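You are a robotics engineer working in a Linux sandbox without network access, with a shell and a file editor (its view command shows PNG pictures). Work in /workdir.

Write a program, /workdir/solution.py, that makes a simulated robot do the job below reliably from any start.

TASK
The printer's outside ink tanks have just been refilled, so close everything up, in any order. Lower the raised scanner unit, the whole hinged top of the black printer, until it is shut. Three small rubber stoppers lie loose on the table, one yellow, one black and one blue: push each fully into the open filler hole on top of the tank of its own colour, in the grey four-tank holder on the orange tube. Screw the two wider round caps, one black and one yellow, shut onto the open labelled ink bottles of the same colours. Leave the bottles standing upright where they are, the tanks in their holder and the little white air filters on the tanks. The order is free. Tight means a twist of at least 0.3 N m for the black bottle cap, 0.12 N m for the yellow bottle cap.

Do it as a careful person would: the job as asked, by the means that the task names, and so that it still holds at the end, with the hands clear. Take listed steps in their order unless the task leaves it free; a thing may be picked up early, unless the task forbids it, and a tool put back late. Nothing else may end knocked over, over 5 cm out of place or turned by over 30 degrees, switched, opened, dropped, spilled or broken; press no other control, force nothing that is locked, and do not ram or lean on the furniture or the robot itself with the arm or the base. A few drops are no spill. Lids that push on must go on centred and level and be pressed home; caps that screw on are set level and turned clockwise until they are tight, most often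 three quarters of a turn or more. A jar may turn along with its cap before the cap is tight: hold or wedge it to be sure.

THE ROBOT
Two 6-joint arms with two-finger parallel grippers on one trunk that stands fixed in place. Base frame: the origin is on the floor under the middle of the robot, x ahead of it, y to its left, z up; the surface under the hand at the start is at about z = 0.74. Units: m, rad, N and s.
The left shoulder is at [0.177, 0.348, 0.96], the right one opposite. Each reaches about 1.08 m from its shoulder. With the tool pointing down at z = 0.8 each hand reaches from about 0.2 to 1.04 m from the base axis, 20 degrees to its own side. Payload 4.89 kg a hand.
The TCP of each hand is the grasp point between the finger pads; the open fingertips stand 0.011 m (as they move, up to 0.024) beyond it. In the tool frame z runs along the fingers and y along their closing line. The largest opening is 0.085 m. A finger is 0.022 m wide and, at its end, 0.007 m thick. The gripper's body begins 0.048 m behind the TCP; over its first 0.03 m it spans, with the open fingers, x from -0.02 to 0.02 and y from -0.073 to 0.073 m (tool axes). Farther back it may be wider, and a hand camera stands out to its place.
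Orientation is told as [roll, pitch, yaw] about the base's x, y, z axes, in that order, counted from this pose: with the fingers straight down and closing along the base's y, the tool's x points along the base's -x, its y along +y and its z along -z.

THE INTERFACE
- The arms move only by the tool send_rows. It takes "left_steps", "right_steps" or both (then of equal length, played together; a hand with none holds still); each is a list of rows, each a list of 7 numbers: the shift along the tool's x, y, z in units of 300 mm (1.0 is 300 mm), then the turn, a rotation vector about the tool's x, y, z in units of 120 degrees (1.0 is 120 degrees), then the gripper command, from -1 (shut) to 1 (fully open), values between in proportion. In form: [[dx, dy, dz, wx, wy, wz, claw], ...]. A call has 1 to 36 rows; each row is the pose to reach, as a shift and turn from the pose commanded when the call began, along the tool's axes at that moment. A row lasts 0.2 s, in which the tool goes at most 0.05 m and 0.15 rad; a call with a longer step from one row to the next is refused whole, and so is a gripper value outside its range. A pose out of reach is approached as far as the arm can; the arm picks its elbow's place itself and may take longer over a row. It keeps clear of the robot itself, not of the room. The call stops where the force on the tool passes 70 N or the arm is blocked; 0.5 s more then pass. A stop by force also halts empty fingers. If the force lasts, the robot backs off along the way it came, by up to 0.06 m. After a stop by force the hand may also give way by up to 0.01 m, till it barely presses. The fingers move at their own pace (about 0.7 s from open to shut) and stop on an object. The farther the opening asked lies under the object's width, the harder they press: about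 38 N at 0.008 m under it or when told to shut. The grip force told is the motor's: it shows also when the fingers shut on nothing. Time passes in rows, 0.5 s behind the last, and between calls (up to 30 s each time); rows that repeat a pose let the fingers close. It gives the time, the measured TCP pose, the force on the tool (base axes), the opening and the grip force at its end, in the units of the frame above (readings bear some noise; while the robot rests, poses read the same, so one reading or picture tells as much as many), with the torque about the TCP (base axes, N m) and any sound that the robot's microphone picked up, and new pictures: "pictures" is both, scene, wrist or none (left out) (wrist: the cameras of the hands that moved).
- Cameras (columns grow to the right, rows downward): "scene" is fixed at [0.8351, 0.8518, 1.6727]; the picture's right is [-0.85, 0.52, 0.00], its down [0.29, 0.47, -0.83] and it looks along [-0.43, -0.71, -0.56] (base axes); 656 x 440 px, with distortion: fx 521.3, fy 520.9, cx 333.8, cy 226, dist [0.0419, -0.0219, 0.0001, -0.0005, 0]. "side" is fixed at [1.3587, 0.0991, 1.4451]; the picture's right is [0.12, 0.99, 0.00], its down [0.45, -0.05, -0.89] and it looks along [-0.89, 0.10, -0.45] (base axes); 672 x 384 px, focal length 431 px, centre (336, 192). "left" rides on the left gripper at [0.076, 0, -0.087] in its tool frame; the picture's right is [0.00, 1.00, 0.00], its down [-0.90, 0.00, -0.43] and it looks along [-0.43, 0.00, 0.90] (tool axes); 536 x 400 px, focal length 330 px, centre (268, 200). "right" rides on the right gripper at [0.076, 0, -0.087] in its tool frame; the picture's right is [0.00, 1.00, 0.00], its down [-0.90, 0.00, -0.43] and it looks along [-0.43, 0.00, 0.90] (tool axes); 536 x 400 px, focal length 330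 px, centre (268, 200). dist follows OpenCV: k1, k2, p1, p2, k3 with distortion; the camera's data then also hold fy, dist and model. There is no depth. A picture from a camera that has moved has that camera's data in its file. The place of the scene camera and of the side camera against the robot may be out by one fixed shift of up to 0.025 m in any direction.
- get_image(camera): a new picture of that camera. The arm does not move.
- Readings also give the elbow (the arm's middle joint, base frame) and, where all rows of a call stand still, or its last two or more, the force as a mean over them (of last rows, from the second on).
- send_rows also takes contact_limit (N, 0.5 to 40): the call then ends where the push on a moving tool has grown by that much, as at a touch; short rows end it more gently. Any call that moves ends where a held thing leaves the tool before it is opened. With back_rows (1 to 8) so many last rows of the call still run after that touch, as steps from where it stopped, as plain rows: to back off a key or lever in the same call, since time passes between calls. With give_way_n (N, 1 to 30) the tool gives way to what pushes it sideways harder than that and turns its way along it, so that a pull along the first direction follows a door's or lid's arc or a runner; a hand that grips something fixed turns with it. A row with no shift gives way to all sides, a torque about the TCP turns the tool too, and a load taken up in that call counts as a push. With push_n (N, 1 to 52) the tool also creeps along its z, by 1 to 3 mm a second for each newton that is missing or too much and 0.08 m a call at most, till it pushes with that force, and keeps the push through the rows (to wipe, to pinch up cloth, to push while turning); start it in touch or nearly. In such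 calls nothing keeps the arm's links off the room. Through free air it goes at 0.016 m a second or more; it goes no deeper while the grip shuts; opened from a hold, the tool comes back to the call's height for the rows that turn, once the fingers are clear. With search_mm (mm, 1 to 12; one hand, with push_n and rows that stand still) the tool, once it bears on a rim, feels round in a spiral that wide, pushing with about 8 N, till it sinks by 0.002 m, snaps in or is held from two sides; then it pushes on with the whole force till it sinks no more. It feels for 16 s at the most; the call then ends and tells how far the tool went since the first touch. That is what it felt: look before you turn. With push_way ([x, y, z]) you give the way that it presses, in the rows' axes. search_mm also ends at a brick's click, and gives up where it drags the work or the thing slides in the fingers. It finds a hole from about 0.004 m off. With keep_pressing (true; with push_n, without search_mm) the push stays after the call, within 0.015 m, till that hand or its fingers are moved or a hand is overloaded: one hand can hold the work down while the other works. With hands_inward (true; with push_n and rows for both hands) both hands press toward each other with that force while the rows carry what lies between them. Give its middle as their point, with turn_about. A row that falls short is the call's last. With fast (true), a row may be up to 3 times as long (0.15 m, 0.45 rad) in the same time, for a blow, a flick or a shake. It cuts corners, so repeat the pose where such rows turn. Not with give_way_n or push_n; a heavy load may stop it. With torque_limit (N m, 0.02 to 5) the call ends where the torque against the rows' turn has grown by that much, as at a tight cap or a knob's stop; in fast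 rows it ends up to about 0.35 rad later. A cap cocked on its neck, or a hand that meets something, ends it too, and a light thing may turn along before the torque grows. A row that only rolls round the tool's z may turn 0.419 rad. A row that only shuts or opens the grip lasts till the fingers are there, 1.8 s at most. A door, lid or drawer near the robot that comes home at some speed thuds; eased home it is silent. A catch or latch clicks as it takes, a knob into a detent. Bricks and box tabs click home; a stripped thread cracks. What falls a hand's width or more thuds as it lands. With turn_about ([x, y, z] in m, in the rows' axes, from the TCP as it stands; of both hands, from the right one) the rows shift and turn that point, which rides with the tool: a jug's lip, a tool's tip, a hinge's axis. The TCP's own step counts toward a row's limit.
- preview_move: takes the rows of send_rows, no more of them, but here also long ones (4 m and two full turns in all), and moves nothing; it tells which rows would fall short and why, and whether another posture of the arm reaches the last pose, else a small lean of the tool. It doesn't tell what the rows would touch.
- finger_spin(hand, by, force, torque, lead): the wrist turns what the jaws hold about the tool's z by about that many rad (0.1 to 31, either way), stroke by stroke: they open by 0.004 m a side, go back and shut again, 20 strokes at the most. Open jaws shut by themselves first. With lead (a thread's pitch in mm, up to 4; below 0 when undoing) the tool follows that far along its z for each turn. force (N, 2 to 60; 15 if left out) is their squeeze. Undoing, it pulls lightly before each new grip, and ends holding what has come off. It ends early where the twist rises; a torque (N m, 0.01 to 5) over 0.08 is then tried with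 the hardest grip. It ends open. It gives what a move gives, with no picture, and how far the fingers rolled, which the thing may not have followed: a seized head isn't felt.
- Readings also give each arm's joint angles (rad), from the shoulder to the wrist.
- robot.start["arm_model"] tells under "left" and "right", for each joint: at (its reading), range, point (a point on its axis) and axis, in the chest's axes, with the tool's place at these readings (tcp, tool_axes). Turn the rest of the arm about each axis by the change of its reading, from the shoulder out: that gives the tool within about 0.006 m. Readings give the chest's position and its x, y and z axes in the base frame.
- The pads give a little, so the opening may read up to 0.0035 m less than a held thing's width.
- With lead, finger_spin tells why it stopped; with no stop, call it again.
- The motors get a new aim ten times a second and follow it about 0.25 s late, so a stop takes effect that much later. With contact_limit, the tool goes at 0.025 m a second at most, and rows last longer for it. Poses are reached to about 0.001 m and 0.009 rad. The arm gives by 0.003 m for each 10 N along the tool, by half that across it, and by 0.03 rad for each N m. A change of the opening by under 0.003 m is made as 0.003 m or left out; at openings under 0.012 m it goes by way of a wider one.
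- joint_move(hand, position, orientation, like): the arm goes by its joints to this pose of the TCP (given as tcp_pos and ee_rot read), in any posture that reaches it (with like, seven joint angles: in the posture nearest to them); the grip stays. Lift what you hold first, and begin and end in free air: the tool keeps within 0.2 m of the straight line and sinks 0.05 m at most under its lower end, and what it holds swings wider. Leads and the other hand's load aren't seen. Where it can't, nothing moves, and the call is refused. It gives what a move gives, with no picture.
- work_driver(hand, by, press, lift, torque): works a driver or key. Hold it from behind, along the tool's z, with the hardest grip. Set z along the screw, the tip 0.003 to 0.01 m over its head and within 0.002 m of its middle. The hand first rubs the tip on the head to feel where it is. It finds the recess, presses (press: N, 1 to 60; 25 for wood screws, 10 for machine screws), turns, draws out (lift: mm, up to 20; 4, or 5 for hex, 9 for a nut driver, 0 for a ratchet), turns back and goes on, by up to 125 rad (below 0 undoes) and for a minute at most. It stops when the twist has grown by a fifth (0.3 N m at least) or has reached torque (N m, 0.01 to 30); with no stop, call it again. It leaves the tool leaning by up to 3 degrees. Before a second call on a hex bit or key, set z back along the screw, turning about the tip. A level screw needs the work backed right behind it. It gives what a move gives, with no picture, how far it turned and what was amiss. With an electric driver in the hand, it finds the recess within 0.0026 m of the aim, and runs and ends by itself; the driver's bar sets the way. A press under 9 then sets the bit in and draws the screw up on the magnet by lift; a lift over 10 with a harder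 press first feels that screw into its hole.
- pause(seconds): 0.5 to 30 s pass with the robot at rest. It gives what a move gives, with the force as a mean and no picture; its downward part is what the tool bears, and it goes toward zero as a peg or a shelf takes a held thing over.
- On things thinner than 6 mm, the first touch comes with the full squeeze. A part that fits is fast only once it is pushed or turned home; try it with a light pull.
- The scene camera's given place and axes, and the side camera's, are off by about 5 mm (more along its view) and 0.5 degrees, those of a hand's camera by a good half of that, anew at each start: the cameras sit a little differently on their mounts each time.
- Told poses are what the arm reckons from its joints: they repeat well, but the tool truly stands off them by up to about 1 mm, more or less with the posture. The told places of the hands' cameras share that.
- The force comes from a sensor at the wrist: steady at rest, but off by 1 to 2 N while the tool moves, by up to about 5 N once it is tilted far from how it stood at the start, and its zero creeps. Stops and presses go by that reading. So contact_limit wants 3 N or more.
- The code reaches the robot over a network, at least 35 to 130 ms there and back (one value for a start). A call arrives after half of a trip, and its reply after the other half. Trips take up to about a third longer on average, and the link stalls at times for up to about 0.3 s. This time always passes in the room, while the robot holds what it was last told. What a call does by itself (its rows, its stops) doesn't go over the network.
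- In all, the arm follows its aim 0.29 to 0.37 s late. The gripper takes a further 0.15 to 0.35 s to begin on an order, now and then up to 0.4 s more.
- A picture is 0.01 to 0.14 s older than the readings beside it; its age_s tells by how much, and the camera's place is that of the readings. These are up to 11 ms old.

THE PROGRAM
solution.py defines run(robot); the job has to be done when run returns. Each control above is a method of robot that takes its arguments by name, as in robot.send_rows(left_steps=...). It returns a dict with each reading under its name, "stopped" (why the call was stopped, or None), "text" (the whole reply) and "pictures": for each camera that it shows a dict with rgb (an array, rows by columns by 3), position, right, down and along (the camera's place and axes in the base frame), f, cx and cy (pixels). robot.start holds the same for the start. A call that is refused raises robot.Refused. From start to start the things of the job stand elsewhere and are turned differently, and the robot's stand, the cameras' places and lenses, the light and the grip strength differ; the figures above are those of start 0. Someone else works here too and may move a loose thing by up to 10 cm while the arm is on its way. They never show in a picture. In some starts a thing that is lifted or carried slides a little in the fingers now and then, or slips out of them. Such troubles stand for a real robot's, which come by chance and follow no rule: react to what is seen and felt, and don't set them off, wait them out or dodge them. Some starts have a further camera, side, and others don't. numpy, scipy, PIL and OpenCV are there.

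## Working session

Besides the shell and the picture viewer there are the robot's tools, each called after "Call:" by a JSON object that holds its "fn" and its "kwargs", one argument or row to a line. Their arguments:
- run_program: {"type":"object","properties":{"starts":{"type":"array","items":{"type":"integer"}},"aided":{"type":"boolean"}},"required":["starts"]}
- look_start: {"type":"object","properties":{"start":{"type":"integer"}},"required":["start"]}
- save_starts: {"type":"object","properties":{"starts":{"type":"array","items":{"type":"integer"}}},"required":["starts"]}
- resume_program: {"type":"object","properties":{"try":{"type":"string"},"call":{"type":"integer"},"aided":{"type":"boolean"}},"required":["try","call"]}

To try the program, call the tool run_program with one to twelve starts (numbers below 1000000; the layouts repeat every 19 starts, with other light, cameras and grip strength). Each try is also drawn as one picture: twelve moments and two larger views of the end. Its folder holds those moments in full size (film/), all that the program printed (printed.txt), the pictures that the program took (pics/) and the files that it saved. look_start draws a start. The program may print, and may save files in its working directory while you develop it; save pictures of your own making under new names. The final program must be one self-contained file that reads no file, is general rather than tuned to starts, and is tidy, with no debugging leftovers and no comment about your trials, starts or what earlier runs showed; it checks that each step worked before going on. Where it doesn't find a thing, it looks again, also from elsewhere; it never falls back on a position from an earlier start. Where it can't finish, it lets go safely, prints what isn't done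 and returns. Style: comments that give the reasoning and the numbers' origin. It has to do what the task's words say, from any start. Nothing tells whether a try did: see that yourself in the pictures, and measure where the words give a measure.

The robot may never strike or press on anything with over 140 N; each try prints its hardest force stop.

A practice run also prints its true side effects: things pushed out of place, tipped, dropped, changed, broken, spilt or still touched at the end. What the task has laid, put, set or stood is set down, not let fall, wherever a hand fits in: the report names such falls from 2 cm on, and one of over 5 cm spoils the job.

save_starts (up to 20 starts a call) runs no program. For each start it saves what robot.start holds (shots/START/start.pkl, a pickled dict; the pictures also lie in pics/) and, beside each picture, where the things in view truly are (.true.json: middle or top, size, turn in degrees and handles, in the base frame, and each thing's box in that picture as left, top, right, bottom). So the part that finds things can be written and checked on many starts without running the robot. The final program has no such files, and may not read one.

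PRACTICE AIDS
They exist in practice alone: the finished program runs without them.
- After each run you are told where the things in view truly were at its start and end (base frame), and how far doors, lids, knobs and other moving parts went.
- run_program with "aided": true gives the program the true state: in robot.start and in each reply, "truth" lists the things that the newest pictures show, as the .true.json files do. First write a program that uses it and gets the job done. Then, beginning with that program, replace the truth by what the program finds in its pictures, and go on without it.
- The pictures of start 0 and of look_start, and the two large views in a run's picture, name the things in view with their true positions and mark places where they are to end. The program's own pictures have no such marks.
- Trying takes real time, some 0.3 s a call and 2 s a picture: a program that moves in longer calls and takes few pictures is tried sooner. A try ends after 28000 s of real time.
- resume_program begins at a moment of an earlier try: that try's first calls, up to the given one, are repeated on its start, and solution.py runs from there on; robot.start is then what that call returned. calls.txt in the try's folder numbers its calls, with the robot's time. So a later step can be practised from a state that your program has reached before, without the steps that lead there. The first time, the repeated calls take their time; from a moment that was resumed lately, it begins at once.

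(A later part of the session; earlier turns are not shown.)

View /workdir/v/r0.png

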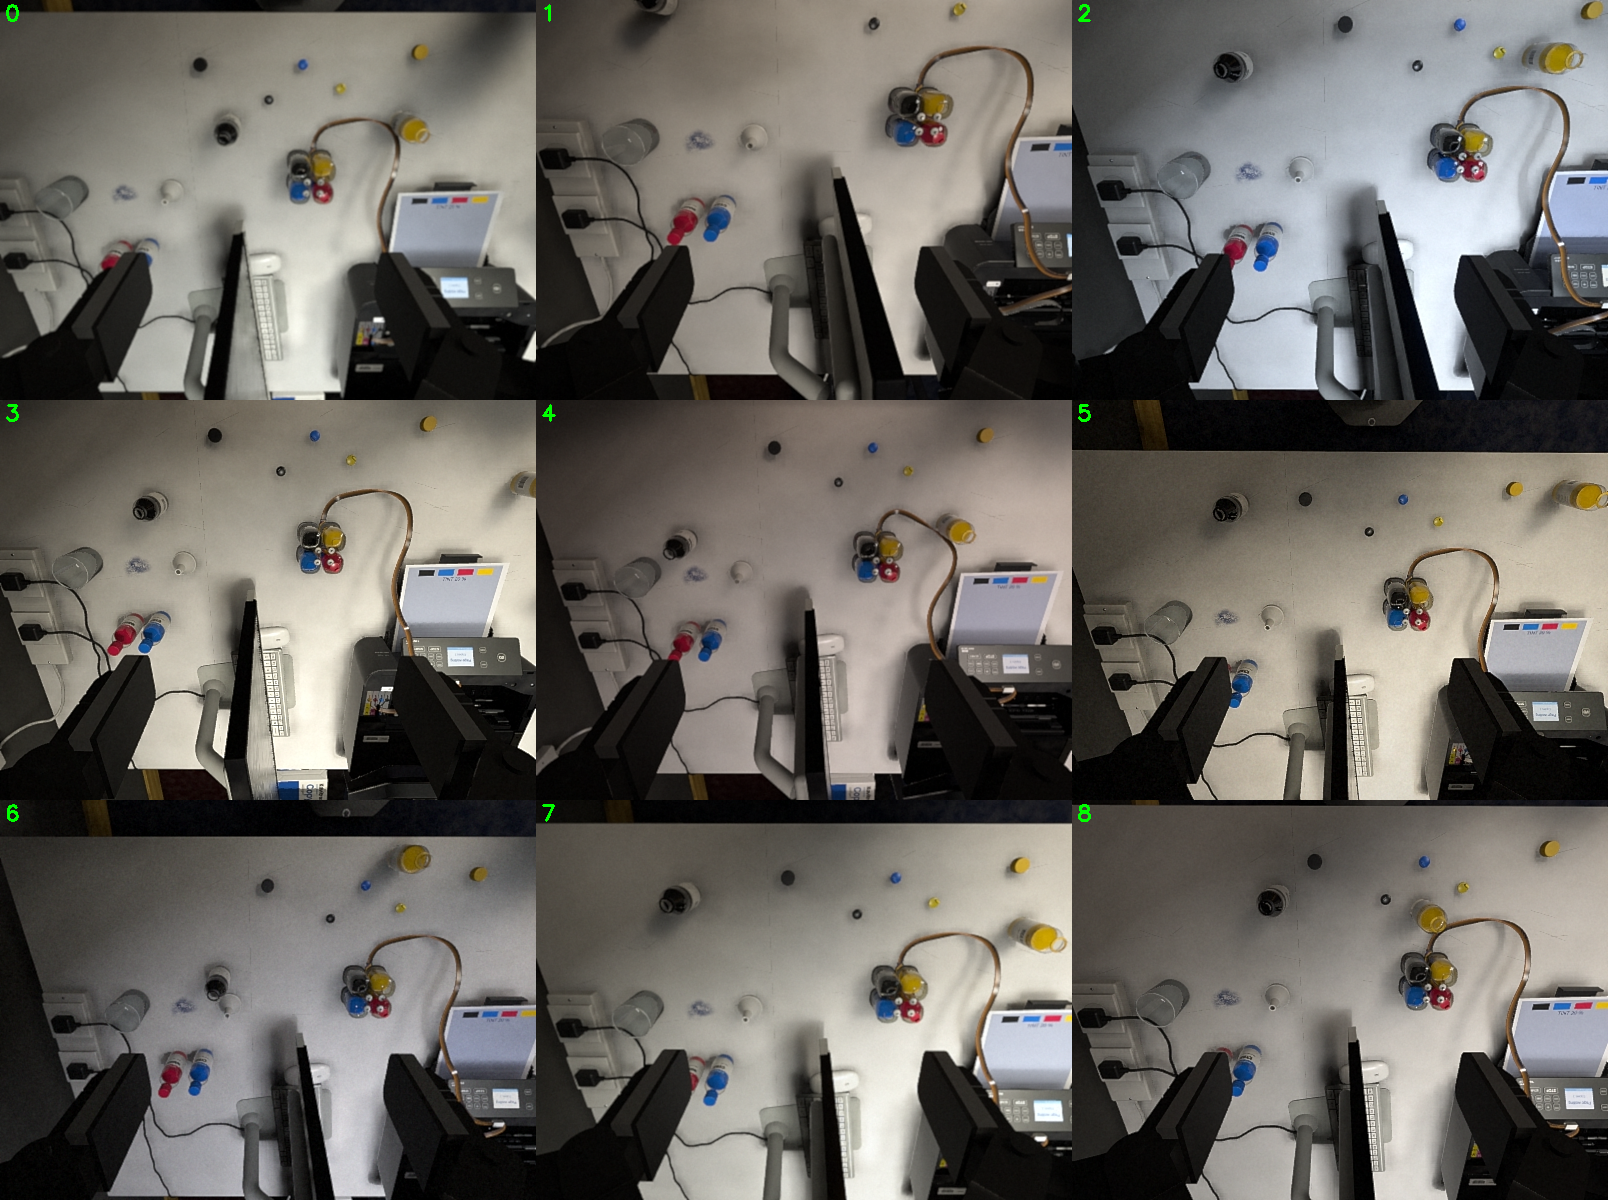

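View /workdir/v/s0.png

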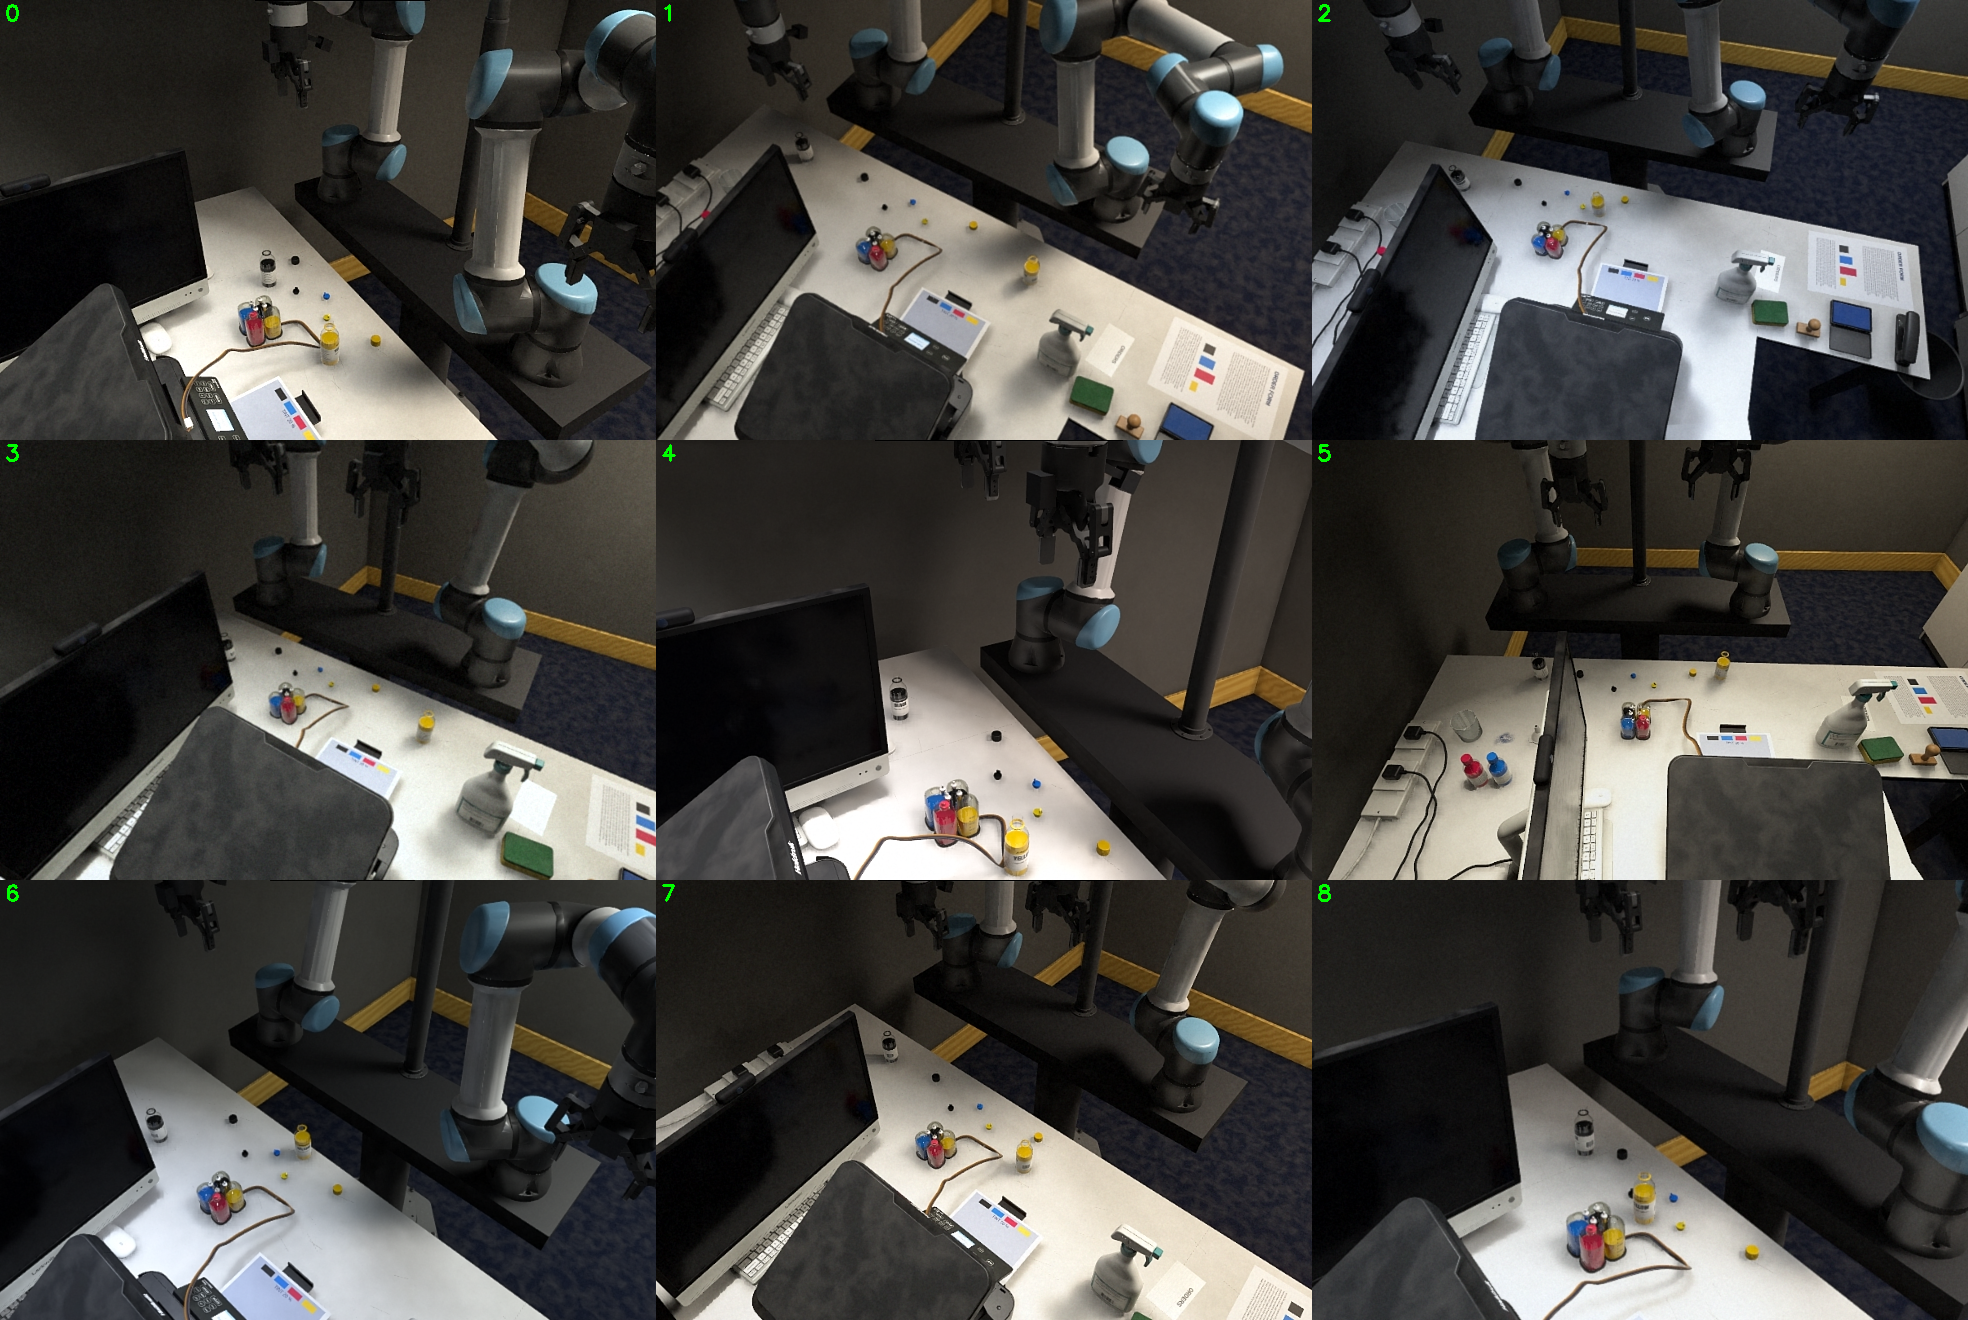

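View /workdir/v/r1.png

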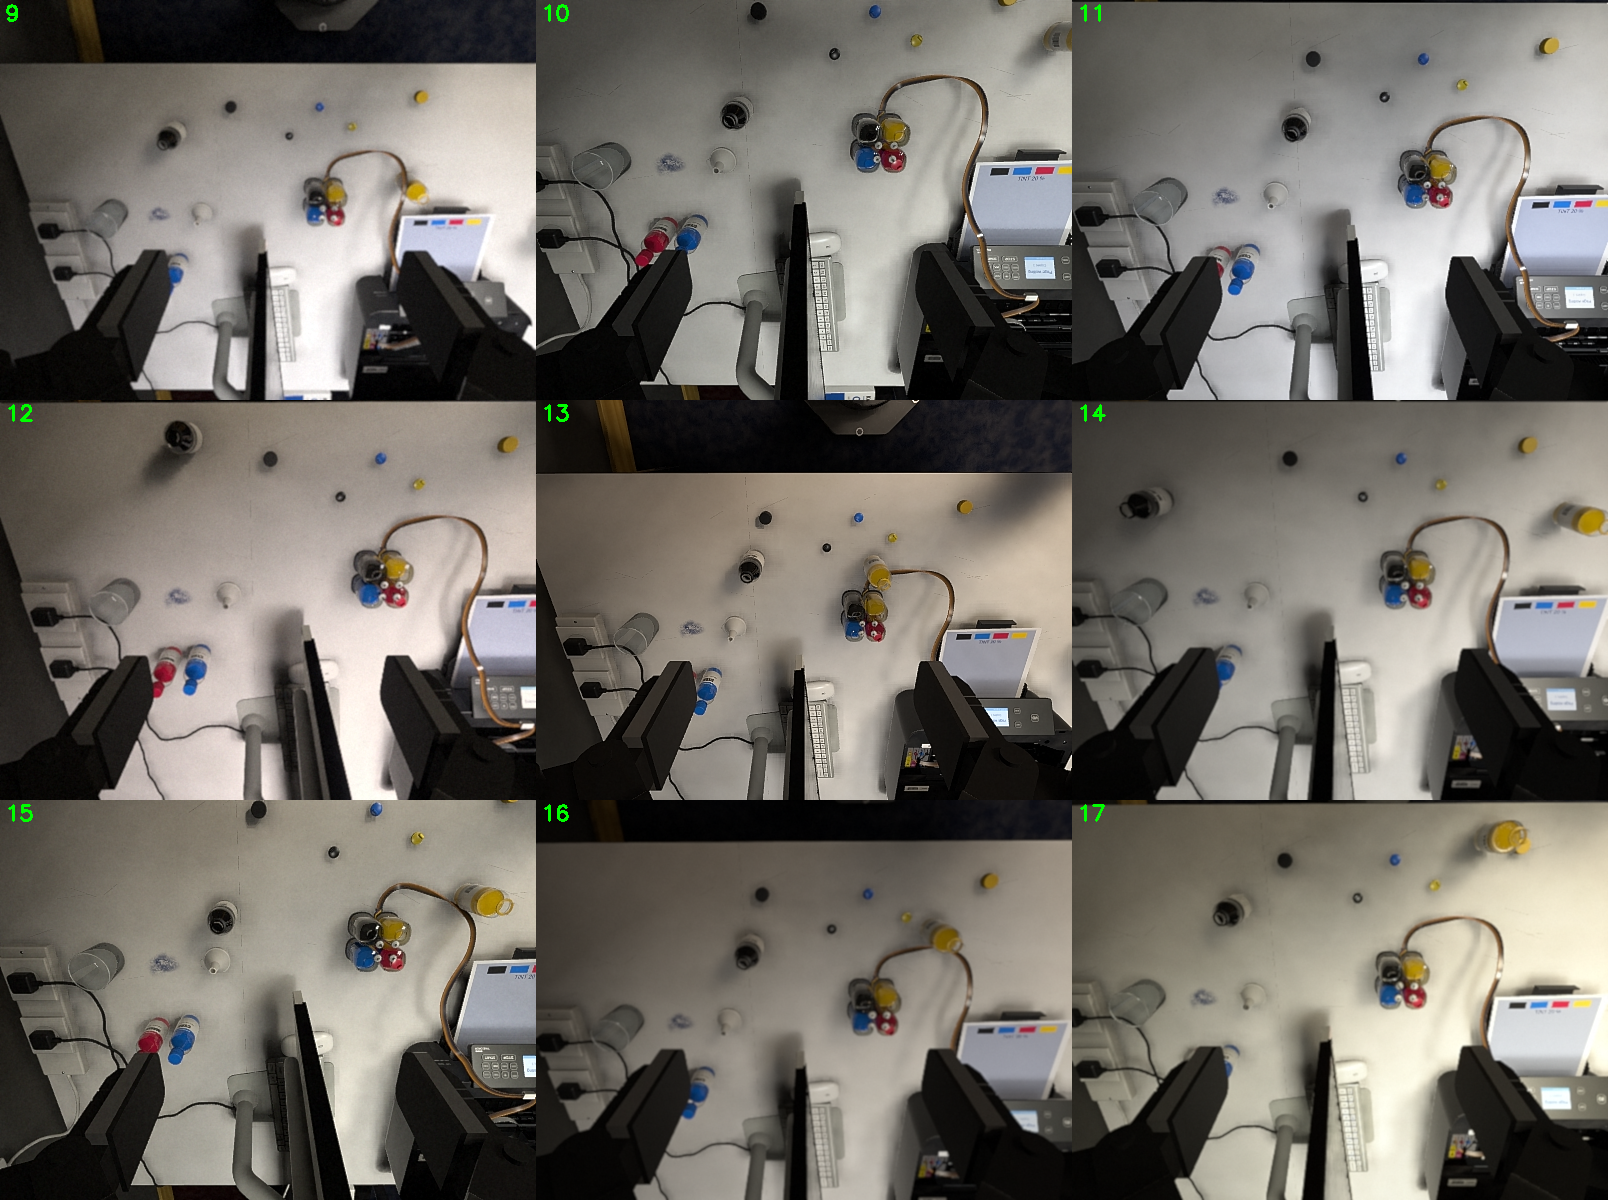

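```bash
cd /workdir; mkdir -p dev; cat > dev/base.py <<'E'
import numpy as np, cv2, pickle, os, sys, time
from scipy.spatial.transform import Rotation as Rot
R0 = np.diag([-1.0, 1.0, -1.0])
def rpy2R(rpy): return Rot.from_euler('xyz', rpy).as_matrix() @ R0
def R2rpy(R): return Rot.from_matrix(R @ R0.T).as_euler('xyz')
def Rz(a): return Rot.from_euler('z', a).as_matrix()
def Ry(a): return Rot.from_euler('y', a).as_matrix()
def Rx(a): return Rot.from_euler('x', a).as_matrix()
class Dev:
    def __init__(s, robot):
        s.r=robot; s.st=dict(robot.start); s.claw={h:s.st[h+'_opening']/0.0853*2-1 for h in ('left','right')}
        s.claw={h:min(1,v) for h,v in s.claw.items()}; s.n=0; s.log=[]
    def pose(s,h): return np.array(s.st[h+'_tcp_pos']), rpy2R(s.st[h+'_ee_rot'])
    def upd(s,o):
        s.st.update(o); return o
    def show(s,h,tag=''):
        o=s.st
        print(tag,h,'t',o['clock'],'p',o[h+'_tcp_pos'],'r',o[h+'_ee_rot'],'F',o[h+'_wrist_force'],'T',o[h+'_wrist_torque'],'op',o[h+'_opening'],o[h+'_finger_force'],'q',o[h+'_joint angles'],'stop',o['stopped'])
    def move(s,h,p=None,R=None,claw=None,step=0.045,astep=0.14,hold=0,**kw):
        while True:
            p0,Ra=s.pose(h)
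            p=p0 if p is None else np.array(p,float); R=Ra if R is None else R
            if claw is not None: s.claw[h]=claw
            d=Ra.T@(p-p0); w=Rot.from_matrix(Ra.T@R).as_rotvec()
            n=max(1,int(np.ceil(max(np.linalg.norm(d)/step,np.linalg.norm(w)/astep))))
            m=min(n,36-hold)
            rows=[list(d*k/n/0.3)+list(w*k/n/np.radians(120))+[s.claw[h]] for k in range(1,m+1)]
            rows+= [rows[-1]]*hold
            rows=[[float(x) for x in r] for r in rows]
            o=s.upd(s.r.send_rows(**{h+'_steps':rows},**kw))
            if m==n or o['stopped']: return o
    def pic(s,cam,tag):
        o=s.r.get_image(camera=cam); s.upd(o)
        p=o['pictures'][cam]
        pickle.dump(dict(pic=p,st={k:v for k,v in o.items() if k!='pictures'}),open(f'x_{tag}.pkl','wb'))
        return p
    def lookat(s,h,tgt,dist,yaw=0,pitch=0,roll=0):
        R=Rz(yaw)@Ry(pitch)@Rx(roll)@R0
        al=R@np.array([-0.43,0,0.903]); c=np.array(tgt)-dist*al
        p=c-R@np.array([0.076,0,-0.087])
        return s.move(h,p,R)
E
cat > dev/e1.py <<'E'
def run(robot):
    print(os.getcwd(), os.listdir('.'), sys.version)
    d=Dev(robot); h='right'
    T=np.array([0.53,-0.03,0.82])
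    d.lookat(h,T,0.25); d.show(h); d.pic(h,'tank_a'); print(d.st['text'])
    d.lookat(h,T,0.22,pitch=0.44); d.show(h); d.pic(h,'tank_b')
    d.move(h,[0.53,-0.03,0.88],R0); d.show(h); d.pic(h,'tank_c')
    d.move(h,[0.53,-0.03,0.88],Rz(0.8)@R0); d.show(h); d.pic(h,'tank_d')
    d.move(h,[0.53,-0.03,0.88],Rz(-0.8)@R0); d.show(h); d.pic(h,'tank_e')
    d.move(h,[0.53,-0.03,0.95],R0)
    d.move(h,[0.33,-0.05,0.95],R0)
    d.move(h,[0.33,-0.05,0.78],R0); d.show(h); d.pic(h,'cyan_a')
    d.move(h,[0.315,-0.05,0.78],Ry(-0.5)@R0); d.show(h); d.pic(h,'cyan_b')
    d.move(h,[0.33,-0.05,0.95],R0)
    d.move(h,[0.435,-0.183,0.95],R0); d.pic(h,'bot_a')
    d.move(h,[0.435,-0.183,0.89],R0); d.pic(h,'bot_b')
    d.move(h,[0.40,-0.183,0.90],Ry(-0.5)@R0); d.show(h); d.pic(h,'bot_c')
    d.move(h,[0.33,-0.24,0.95],R0)
    d.move(h,[0.33,-0.24,0.79],R0); d.pic(h,'cap_a')
    d.move(h,[0.315,-0.24,0.785],Ry(-0.5)@R0); d.show(h); d.pic(h,'cap_b')
    d.move(h,[0.33,-0.24,1.1],R0)
    d.move(h,[0.33,-0.34,1.2],R0)
    h='left'
    d.move(h,[0.45,0.3,1.27],R0)
    d.move(h,[0.431,0.138,0.95],R0); d.show(h); d.pic(h,'ybot_a')
    d.move(h,[0.431,0.138,0.89],R0); d.pic(h,'ybot_b')
    d.move(h,[0.40,0.138,0.90],Ry(-0.5)@R0); d.show(h); d.pic(h,'ybot_c')
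    d.move(h,[0.45,0.24,1.15],R0)
    d.move(h,[0.5,0.24,1.15],Ry(-0.6)@R0); d.show(h); d.pic(h,'pr_a')
    d.move(h,[0.75,0.24,1.3],R0); d.show(h); d.pic(h,'pr_b')
    d.move(h,[0.85,0.24,1.3],R0); d.show(h); d.pic(h,'pr_c')
E
cat dev/base.py dev/e1.py > solution.py
```

```text
(no output)
```

Call:
{"fn": "run_program", "kwargs": {
  "starts": [0],
  "aided": true
}}

```text
start 0: the program ran to its end; ended at 45 s after 44 calls; force stops 0; side effects: none; picture: runs/002_start0/film.png
truly, at the start (base frame, m): scanner unit middle [0.954, 0.239, 0.987], turned to 31.3 degrees (shut 0.0, open 50.0); cyan tank stopper middle [0.33, -0.05, 0.748], turned -90.0 degrees; cyan ink tank middle [0.552, -0.052, 0.782], turned -90.0 degrees; yellow tank stopper middle [0.37, 0.02, 0.748], turned -90.0 degrees; yellow ink tank middle [0.508, -0.008, 0.782], turned -90.0 degrees; black tank stopper middle [0.39, -0.11, 0.748], turned -90.0 degrees; black ink tank middle [0.507, -0.052, 0.782], turned -90.0 degrees; black ink bottle middle [0.435, -0.183, 0.801], turned -84.0 degrees; yellow ink bottle middle [0.431, 0.138, 0.801], turned -127.0 degrees; spray bottle trigger middle [0.555, 0.587, 0.965], turned to -0.0 degrees (shut 0.0, open 20.0)
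truly, at the end (base frame, m): scanner unit middle [0.954, 0.239, 0.987], turned to 31.3 degrees (shut 0.0, open 50.0); cyan tank stopper middle [0.33, -0.05, 0.748], turned -90.0 degrees; cyan ink tank middle [0.552, -0.052, 0.782], turned -90.0 degrees; yellow tank stopper middle [0.37, 0.02, 0.748], turned -90.0 degrees; yellow ink tank middle [0.508, -0.008, 0.782], turned -90.0 degrees; black tank stopper middle [0.39, -0.11, 0.748], turned -90.0 degrees; black ink tank middle [0.507, -0.052, 0.782], turned -90.0 degrees; black ink bottle middle [0.435, -0.183, 0.801], turned -84.0 degrees; yellow ink bottle middle [0.431, 0.138, 0.801], turned -127.0 degrees; document lid middle [0.959, 0.243, 1.016], turned to -0.0 degrees (shut 0.0, open 100.0); minus key middle [0.738, 0.208, 0.874], slid to -0.0 (shut 0.0, open 0.001); copy key middle [0.738, 0.296, 0.874], slid to -0.0 (shut 0.0, open 0.001); plus key middle [0.737, 0.192, 0.874], slid to -0.0 (shut 0.0, open 0.001); test key middle [0.737, 0.176, 0.874], slid to -0.0 (shut 0.0, open 0.001); clean key middle [0.737, 0.16, 0.874], slid to -0.0 (shut 0.0, open 0.001); back key middle [0.726, 0.208, 0.866], slid to -0.0 (shut 0.0, open 0.001)
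truly, parts that move: scanner unit turns from 0 (shut) to 50 (open) degrees: 31.3 at the start, 31.3 to 31.3 on the way, 31.3 at the end; spray bottle trigger turns from 0 (shut) to 20 (open) degrees: -0 at the start, -0 to -0 on the way, -0 at the end; start key slides from 0 (shut) to 1 (open) mm: -0 at the start, -0 to -0 on the way, -0 at the end; stop key slides from 0 (shut) to 1 (open) mm: -0 at the start, -0 to -0 on the way, -0 at the end; back key slides from 0 (shut) to 1 (open) mm: -0 at the start, -0 to -0 on the way, -0 at the end; scan key slides from 0 (shut) to 1 (open) mm: -0 at the start, -0 to -0 on the way, -0 at the end; menu key slides from 0 (shut) to 1 (open) mm: -0 at the start, -0 to -0 on the way, -0 at the end; minus key slides from 0 (shut) to 1 (open) mm: -0 at the start, -0 to -0 on the way, -0 at the end
, 0.497] stop None
taken
 right t 3.6 p [0.5291, -0.0296, 0.946] r [0.004, 0.215, 0.004] F [0.1, 0.5, -1.4] T [-0.04, 0.11, 0.05] op 0.0853 0.0 q [0.435, 0.424, 0.0, 1.529, 1.758, 1.478, 0.424] stop stopped in row 4 (right hand): the arm was blocked (forearm on something outside); the commanded pose is now the measured one
 right t 4.7 p [0.5308, -0.0293, 0.8813] r [0.002, 0.001, 0.002] F [0.4, -0.2, -0.1] T [0.05, 0.05, 0.01] op 0.0853 0.0 q [0.471, 0.426, 0.0, 1.754, 2.176, 1.569, 0.469] stop None
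 right t 6.7 p [0.5302, -0.0307, 0.8793] r [-0.004, -0.002, 0.799] F [-0.1, 0.6, -0.7] T [-0.09, 0.0, 0.01] op 0.0853 0.1 q [0.471, 0.424, 0.0, 1.763, 2.189, 1.573, -0.328] stop None
 right t 9.8 p [0.5296, -0.0302, 0.8795] r [-0.003, -0.005, -0.797] F [0.3, 0.6, -0.9] T [-0.09, 0.06, 0.03] op 0.0853 0.1 q [0.473, 0.426, 0.0, 1.758, 2.182, 1.576, 1.272] stop None
 right t 14.9 p [0.3294, -0.0501, 0.7797] r [-0.006, 0.004, -0.002] F [1.0, 0.0, -0.5] T [-0.01, 0.16, 0.01] op 0.0853 0.0 q [0.646, 0.339, 0.0, 2.274, 2.608, 1.573, 0.646] stop None
 right t 16.4 p [0.3151, -0.05, 0.7801] r [0.011, -0.502, -0.005] F [-0.2, 0.0, -0.4] T [-0.03, -0.12, -0.03] op 0.0853 0.0 q [0.862, 0.463, 0.0, 2.457, 3.269, 1.941, 0.799] stop None
 right t 22.0 p [0.3998, -0.1835, 0.9002] r [0.002, -0.506, 0.002] F [-0.2, 0.2, -0.8] T [-0.06, -0.11, -0.05] op 0.0853 0.0 q [0.389, -0.052, 0.0, 2.569, 2.991, 1.754, 0.344] stop None
 right t 26.3 p [0.323, -0.2403, 0.7876] r [-0.003, -0.223, -0.002] F [-0.4, -0.3, -0.9] T [0.04, -0.1, 0.01] op 0.0853 0.1 q [0.208, 0.115, 0.0, 2.78, 3.112, 1.621, 0.204] stop None
 left t 34.7 p [0.4312, 0.137, 0.9511] r [-0.004, -0.002, 0.0] F [0.0, 0.0, 0.8] T [-0.02, 0.01, 0.0] op 0.0853 0.0 q [0.358, 0.012, 0.0, 2.072, 2.086, 1.567, 0.358] stop None
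 left t 37.3 p [0.4009, 0.1375, 0.8996] r [0.004, -0.501, 0.0] F [1.7, 1.8, 0.0] T [-0.24, 0.14, -0.12] op 0.0853 0.0 q [0.52, 0.03, 0.0, 2.477, 2.95, 1.815, 0.466] stop None
 left t 41.2 p [0.4997, 0.2397, 1.1508] r [0.005, -0.599, -0.004] F [0.6, 1.7, -0.1] T [-0.23, -0.02, -0.11] op 0.0853 0.0 q [0.148, -0.342, 0.0, 2.08, 2.332, 1.658, 0.12] stop None
 left t 43.8 p [0.7395, 0.2412, 1.2932] r [-0.002, -0.028, 0.002] F [0.3, 0.4, 0.1] T [-0.06, 0.05, 0.0] op 0.0853 0.0 q [0.065, 0.785, 0.0, 0.019, 0.833, 1.571, 0.066] stop None
 left t 44.7 p [0.7416, 0.2422, 1.2928] r [-0.002, -0.031, 0.002] F [0.0, 0.3, 0.0] T [-0.05, -0.01, 0.02] op 0.0853 0.1 q [0.065, 0.787, 0.0, 0.021, 0.838, 1.571, 0.065] stop None
```

```bash
cd /workdir; ls . runs/002_start0 runs/002_start0/*/ | head -120; head -c 3000 runs/002_start0/printed.txt; head -20 runs/002_start0/calls.txt
```

```text
.:
dev
mont.py
pics
runs
shots
solution.py
start0
survey.py
v

runs/002_start0:
calls.txt
film
film.png
pics
printed.txt
solution.py
x_bot_a.pkl
x_bot_b.pkl
x_bot_c.pkl
x_cap_a.pkl
x_cap_b.pkl
x_cyan_a.pkl
x_cyan_b.pkl
x_pr_a.pkl
x_pr_b.pkl
x_pr_c.pkl
x_tank_a.pkl
x_tank_b.pkl
x_tank_c.pkl
x_tank_d.pkl
x_tank_e.pkl
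x_ybot_a.pkl
x_ybot_b.pkl
x_ybot_c.pkl

runs/002_start0/film/:
00_0s.png
01_7s.png
02_7s.png
03_12s.png
04_18s.png
05_24s.png
06_24s.png
07_30s.png
08_36s.png
09_41s.png
10_41s.png
11_45s.png

runs/002_start0/pics/:
000_left.json
000_left.png
000_right.json
000_right.png
000_scene.json
000_scene.png
000_side.json
000_side.png
002_right.json
002_right.png
004_right.json
004_right.png
006_right.json
006_right.png
009_right.json
009_right.png
011_right.json
011_right.png
016_right.json
016_right.png
018_right.json
018_right.png
022_right.json
022_right.png
024_right.json
024_right.png
026_right.json
026_right.png
030_right.json
030_right.png
032_right.json
032_right.png
038_left.json
038_left.png
041_left.json
041_left.png
043_left.json
043_left.png
047_left.json
047_left.png
049_left.json
049_left.png
051_left.json
051_left.png
/workdir/runs/002_start0 ['.link', 'solution.py', 'printed.txt', 'pics'] 3.13.15 (main, Aug  5 2026, 12:25:43) [GCC 15.3.0]
 right t 2.3 p [0.4981, -0.0297, 0.9587] r [-0.003, 0.002, 0.002] F [0.4, 0.4, -0.3] T [-0.06, 0.06, 0.01] op 0.0853 0.0 q [0.497, 0.281, 0.0, 1.731, 2.009, 1.573, 0.497] stop None
taken
 right t 3.6 p [0.5291, -0.0296, 0.946] r [0.004, 0.215, 0.004] F [0.1, 0.5, -1.4] T [-0.04, 0.11, 0.05] op 0.0853 0.0 q [0.435, 0.424, 0.0, 1.529, 1.758, 1.478, 0.424] stop stopped in row 4 (right hand): the arm was blocked (forearm on something outside); the commanded pose is now the measured one
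 right t 4.7 p [0.5308, -0.0293, 0.8813] r [0.002, 0.001, 0.002] F [0.4, -0.2, -0.1] T [0.05, 0.05, 0.01] op 0.0853 0.0 q [0.471, 0.426, 0.0, 1.754, 2.176, 1.569, 0.469] stop None
 right t 6.7 p [0.5302, -0.0307, 0.8793] r [-0.004, -0.002, 0.799] F [-0.1, 0.6, -0.7] T [-0.09, 0.0, 0.01] op 0.0853 0.1 q [0.471, 0.424, 0.0, 1.763, 2.189, 1.573, -0.328] stop None
 right t 9.8 p [0.5296, -0.0302, 0.8795] r [-0.003, -0.005, -0.797] F [0.3, 0.6, -0.9] T [-0.09, 0.06, 0.03] op 0.0853 0.1 q [0.473, 0.426, 0.0, 1.758, 2.182, 1.576, 1.272] stop None
 right t 14.9 p [0.3294, -0.0501, 0.7797] r [-0.006, 0.004, -0.002] F [1.0, 0.0, -0.5] T [-0.01, 0.16, 0.01] op 0.0853 0.0 q [0.646, 0.339, 0.0, 2.274, 2.608, 1.573, 0.646] stop None
 right t 16.4 p [0.3151, -0.05, 0.7801] r [0.011, -0.502, -0.005] F [-0.2, 0.0, -0.4] T [-0.03, -0.12, -0.03] op 0.0853 0.0 q [0.862, 0.463, 0.0, 2.457, 3.269, 1.941, 0.799] stop None
 right t 22.0 p [0.3998, -0.1835, 0.9002] r [0.002, -0.506, 0.002] F [-0.2, 0.2, -0.8] T [-0.06, -0.11, -0.05] op 0.0853 0.0 q [0.389, -0.052, 0.0, 2.569, 2.991, 1.754, 0.344] stop None
 right t 26.3 p [0.323, -0.2403, 0.7876] r [-0.003, -0.223, -0.002] F [-0.4, -0.3, -0.9] T [0.04, -0.1, 0.01] op 0.0853 0.1 q [0.208, 0.115, 0.0, 2.78, 3.112, 1.621, 0.204] stop None
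 left t 34.7 p [0.4312, 0.137, 0.9511] r [-0.004, -0.002, 0.0] F [0.0, 0.0, 0.8] T [-0.02, 0.01, 0.0] op 0.0853 0.0 q [0.358, 0.012, 0.0, 2.072, 2.086, 1.567, 0.358] stop None
 left t 37.3 p [0.4009, 0.1375, 0.8996] r [0.004, -0.501, 0.0] F [1.7, 1.8, 0.0] T [-0.24, 0.14, -0.12] op 0.0853 0.0 q [0.52, 0.03, 0.0, 2.477, 2.95, 1.815, 0.466] stop None
 left t 41.2 p [0.4997, 0.2397, 1.1508] r [0.005, -0.599, -0.004] F [0.6, 1.7, -0.1] T [-0.23, -0.02, -0.11] op 0.0853 0.0 q [0.148, -0.342, 0.0, 2.08, 2.332, 1.658, 0.12] stop None
 left t 43.8 p [0.7395, 0.2412, 1.2932] r [-0.002, -0.028, 0.002] F [0.3, 0.4, 0.1] T [-0.06, 0.05, 0.0] op 0.0853 0.0 q [0.065, 0.785, 0.0, 0.019, 0.833, 1.571, 0.066] stop None
 left t 44.7 p [0.7416, 0.2422, 1.2928] r [-0.002, -0.031, 0.002] F [0.0, 0.3, 0.0] T [-0.05, -0.01, 0.02] op 0.0853 0.1 q [0.065, 0.787, 0.0, 0.021, 0.838, 1.571, 0.065] stop None
1 2.3 s send_rows
2 2.3 s get_image
3 3.6 s send_rows
4 3.7 s get_image
5 4.7 s send_rows
6 4.8 s get_image
7 6.7 s send_rows
8 6.7 s get_image
9 9.8 s send_rows
10 9.8 s get_image
11 11.8 s send_rows
12 13.4 s send_rows
13 14.9 s send_rows
14 14.9 s get_image
15 16.4 s send_rows
16 16.5 s get_image
17 17.9 s send_rows
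18 19.4 s send_rows
19 19.4 s get_image
20 20.5 s send_rows
```

View /workdir/runs/002_start0/film.png

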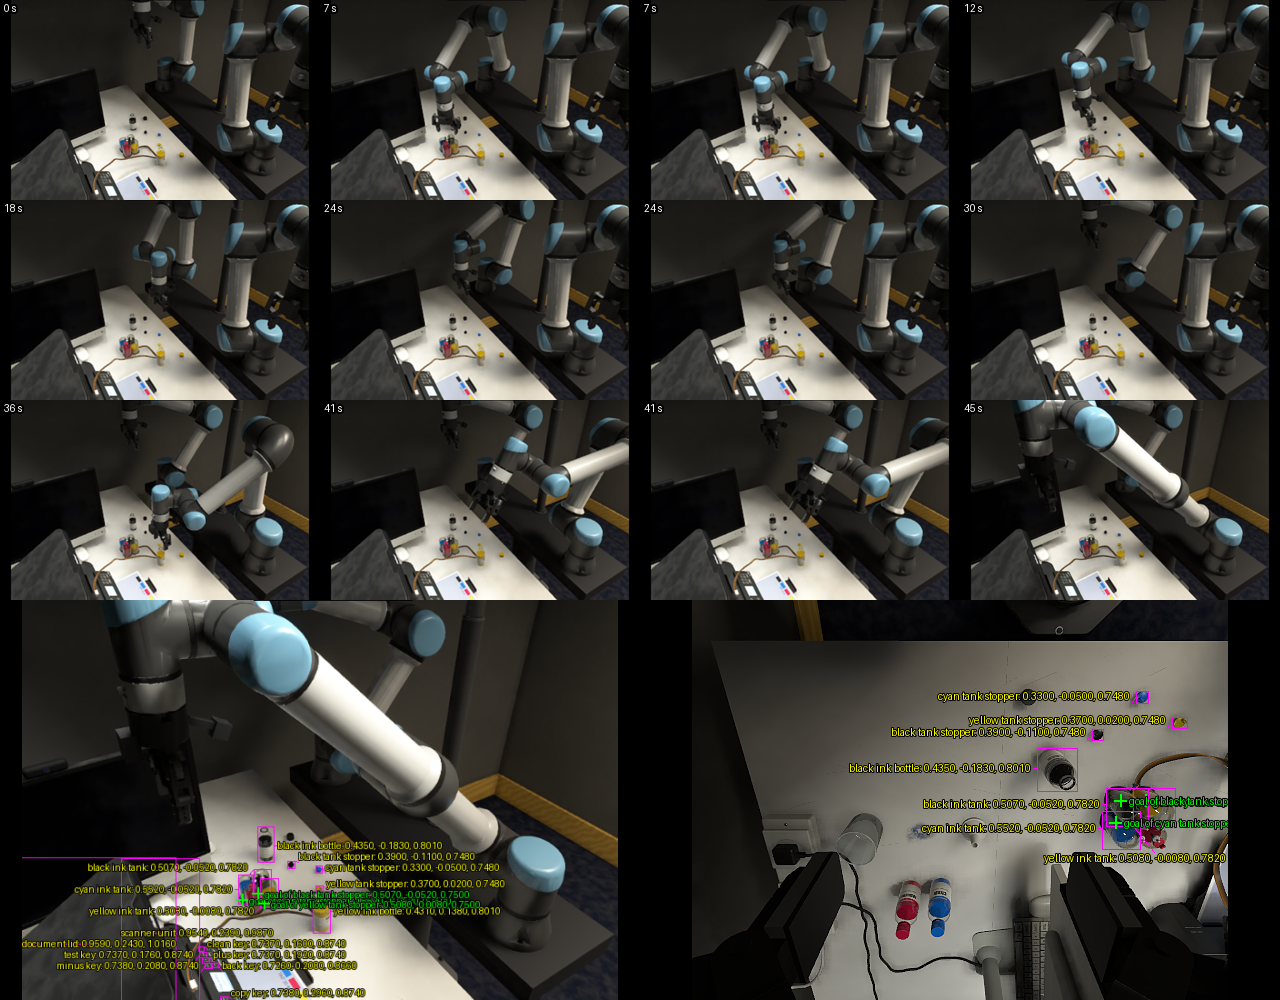

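```bash
cd /workdir; cat > dev/sheet.py <<'E'
import pickle, numpy as np, cv2, sys
run=sys.argv[1]; tags=sys.argv[2].split(','); out=sys.argv[3]; sc=float(sys.argv[4]) if len(sys.argv)>4 else 1; n=int(sys.argv[5]) if len(sys.argv)>5 else 2
ims=[]
for t in tags:
    im=pickle.load(open(f'{run}/x_{t}.pkl','rb'))['pic']['rgb'][:,:,::-1].copy()
    im=cv2.resize(im,None,fx=sc,fy=sc,interpolation=cv2.INTER_CUBIC)
    cv2.putText(im,t,(5,20),0,0.7,(0,255,0),2); ims.append(im)
while len(ims)%n: ims.append(np.zeros_like(ims[0]))
cv2.imwrite(out,np.vstack([np.hstack(ims[i:i+n]) for i in range(0,len(ims),n)]))
E
python3 dev/sheet.py runs/002_start0 tank_a,tank_c,tank_d,tank_e v/a.png 1.6; python3 dev/sheet.py runs/002_start0 cyan_a,cyan_b,cap_a,cap_b v/b.png 1.6;  python3 dev/sheet.py runs/002_start0 bot_a,bot_b,bot_c,ybot_a,ybot_b,ybot_c,pr_a,pr_b,tank_b v/c.png 1.1 3
```

```text
(no output)
```

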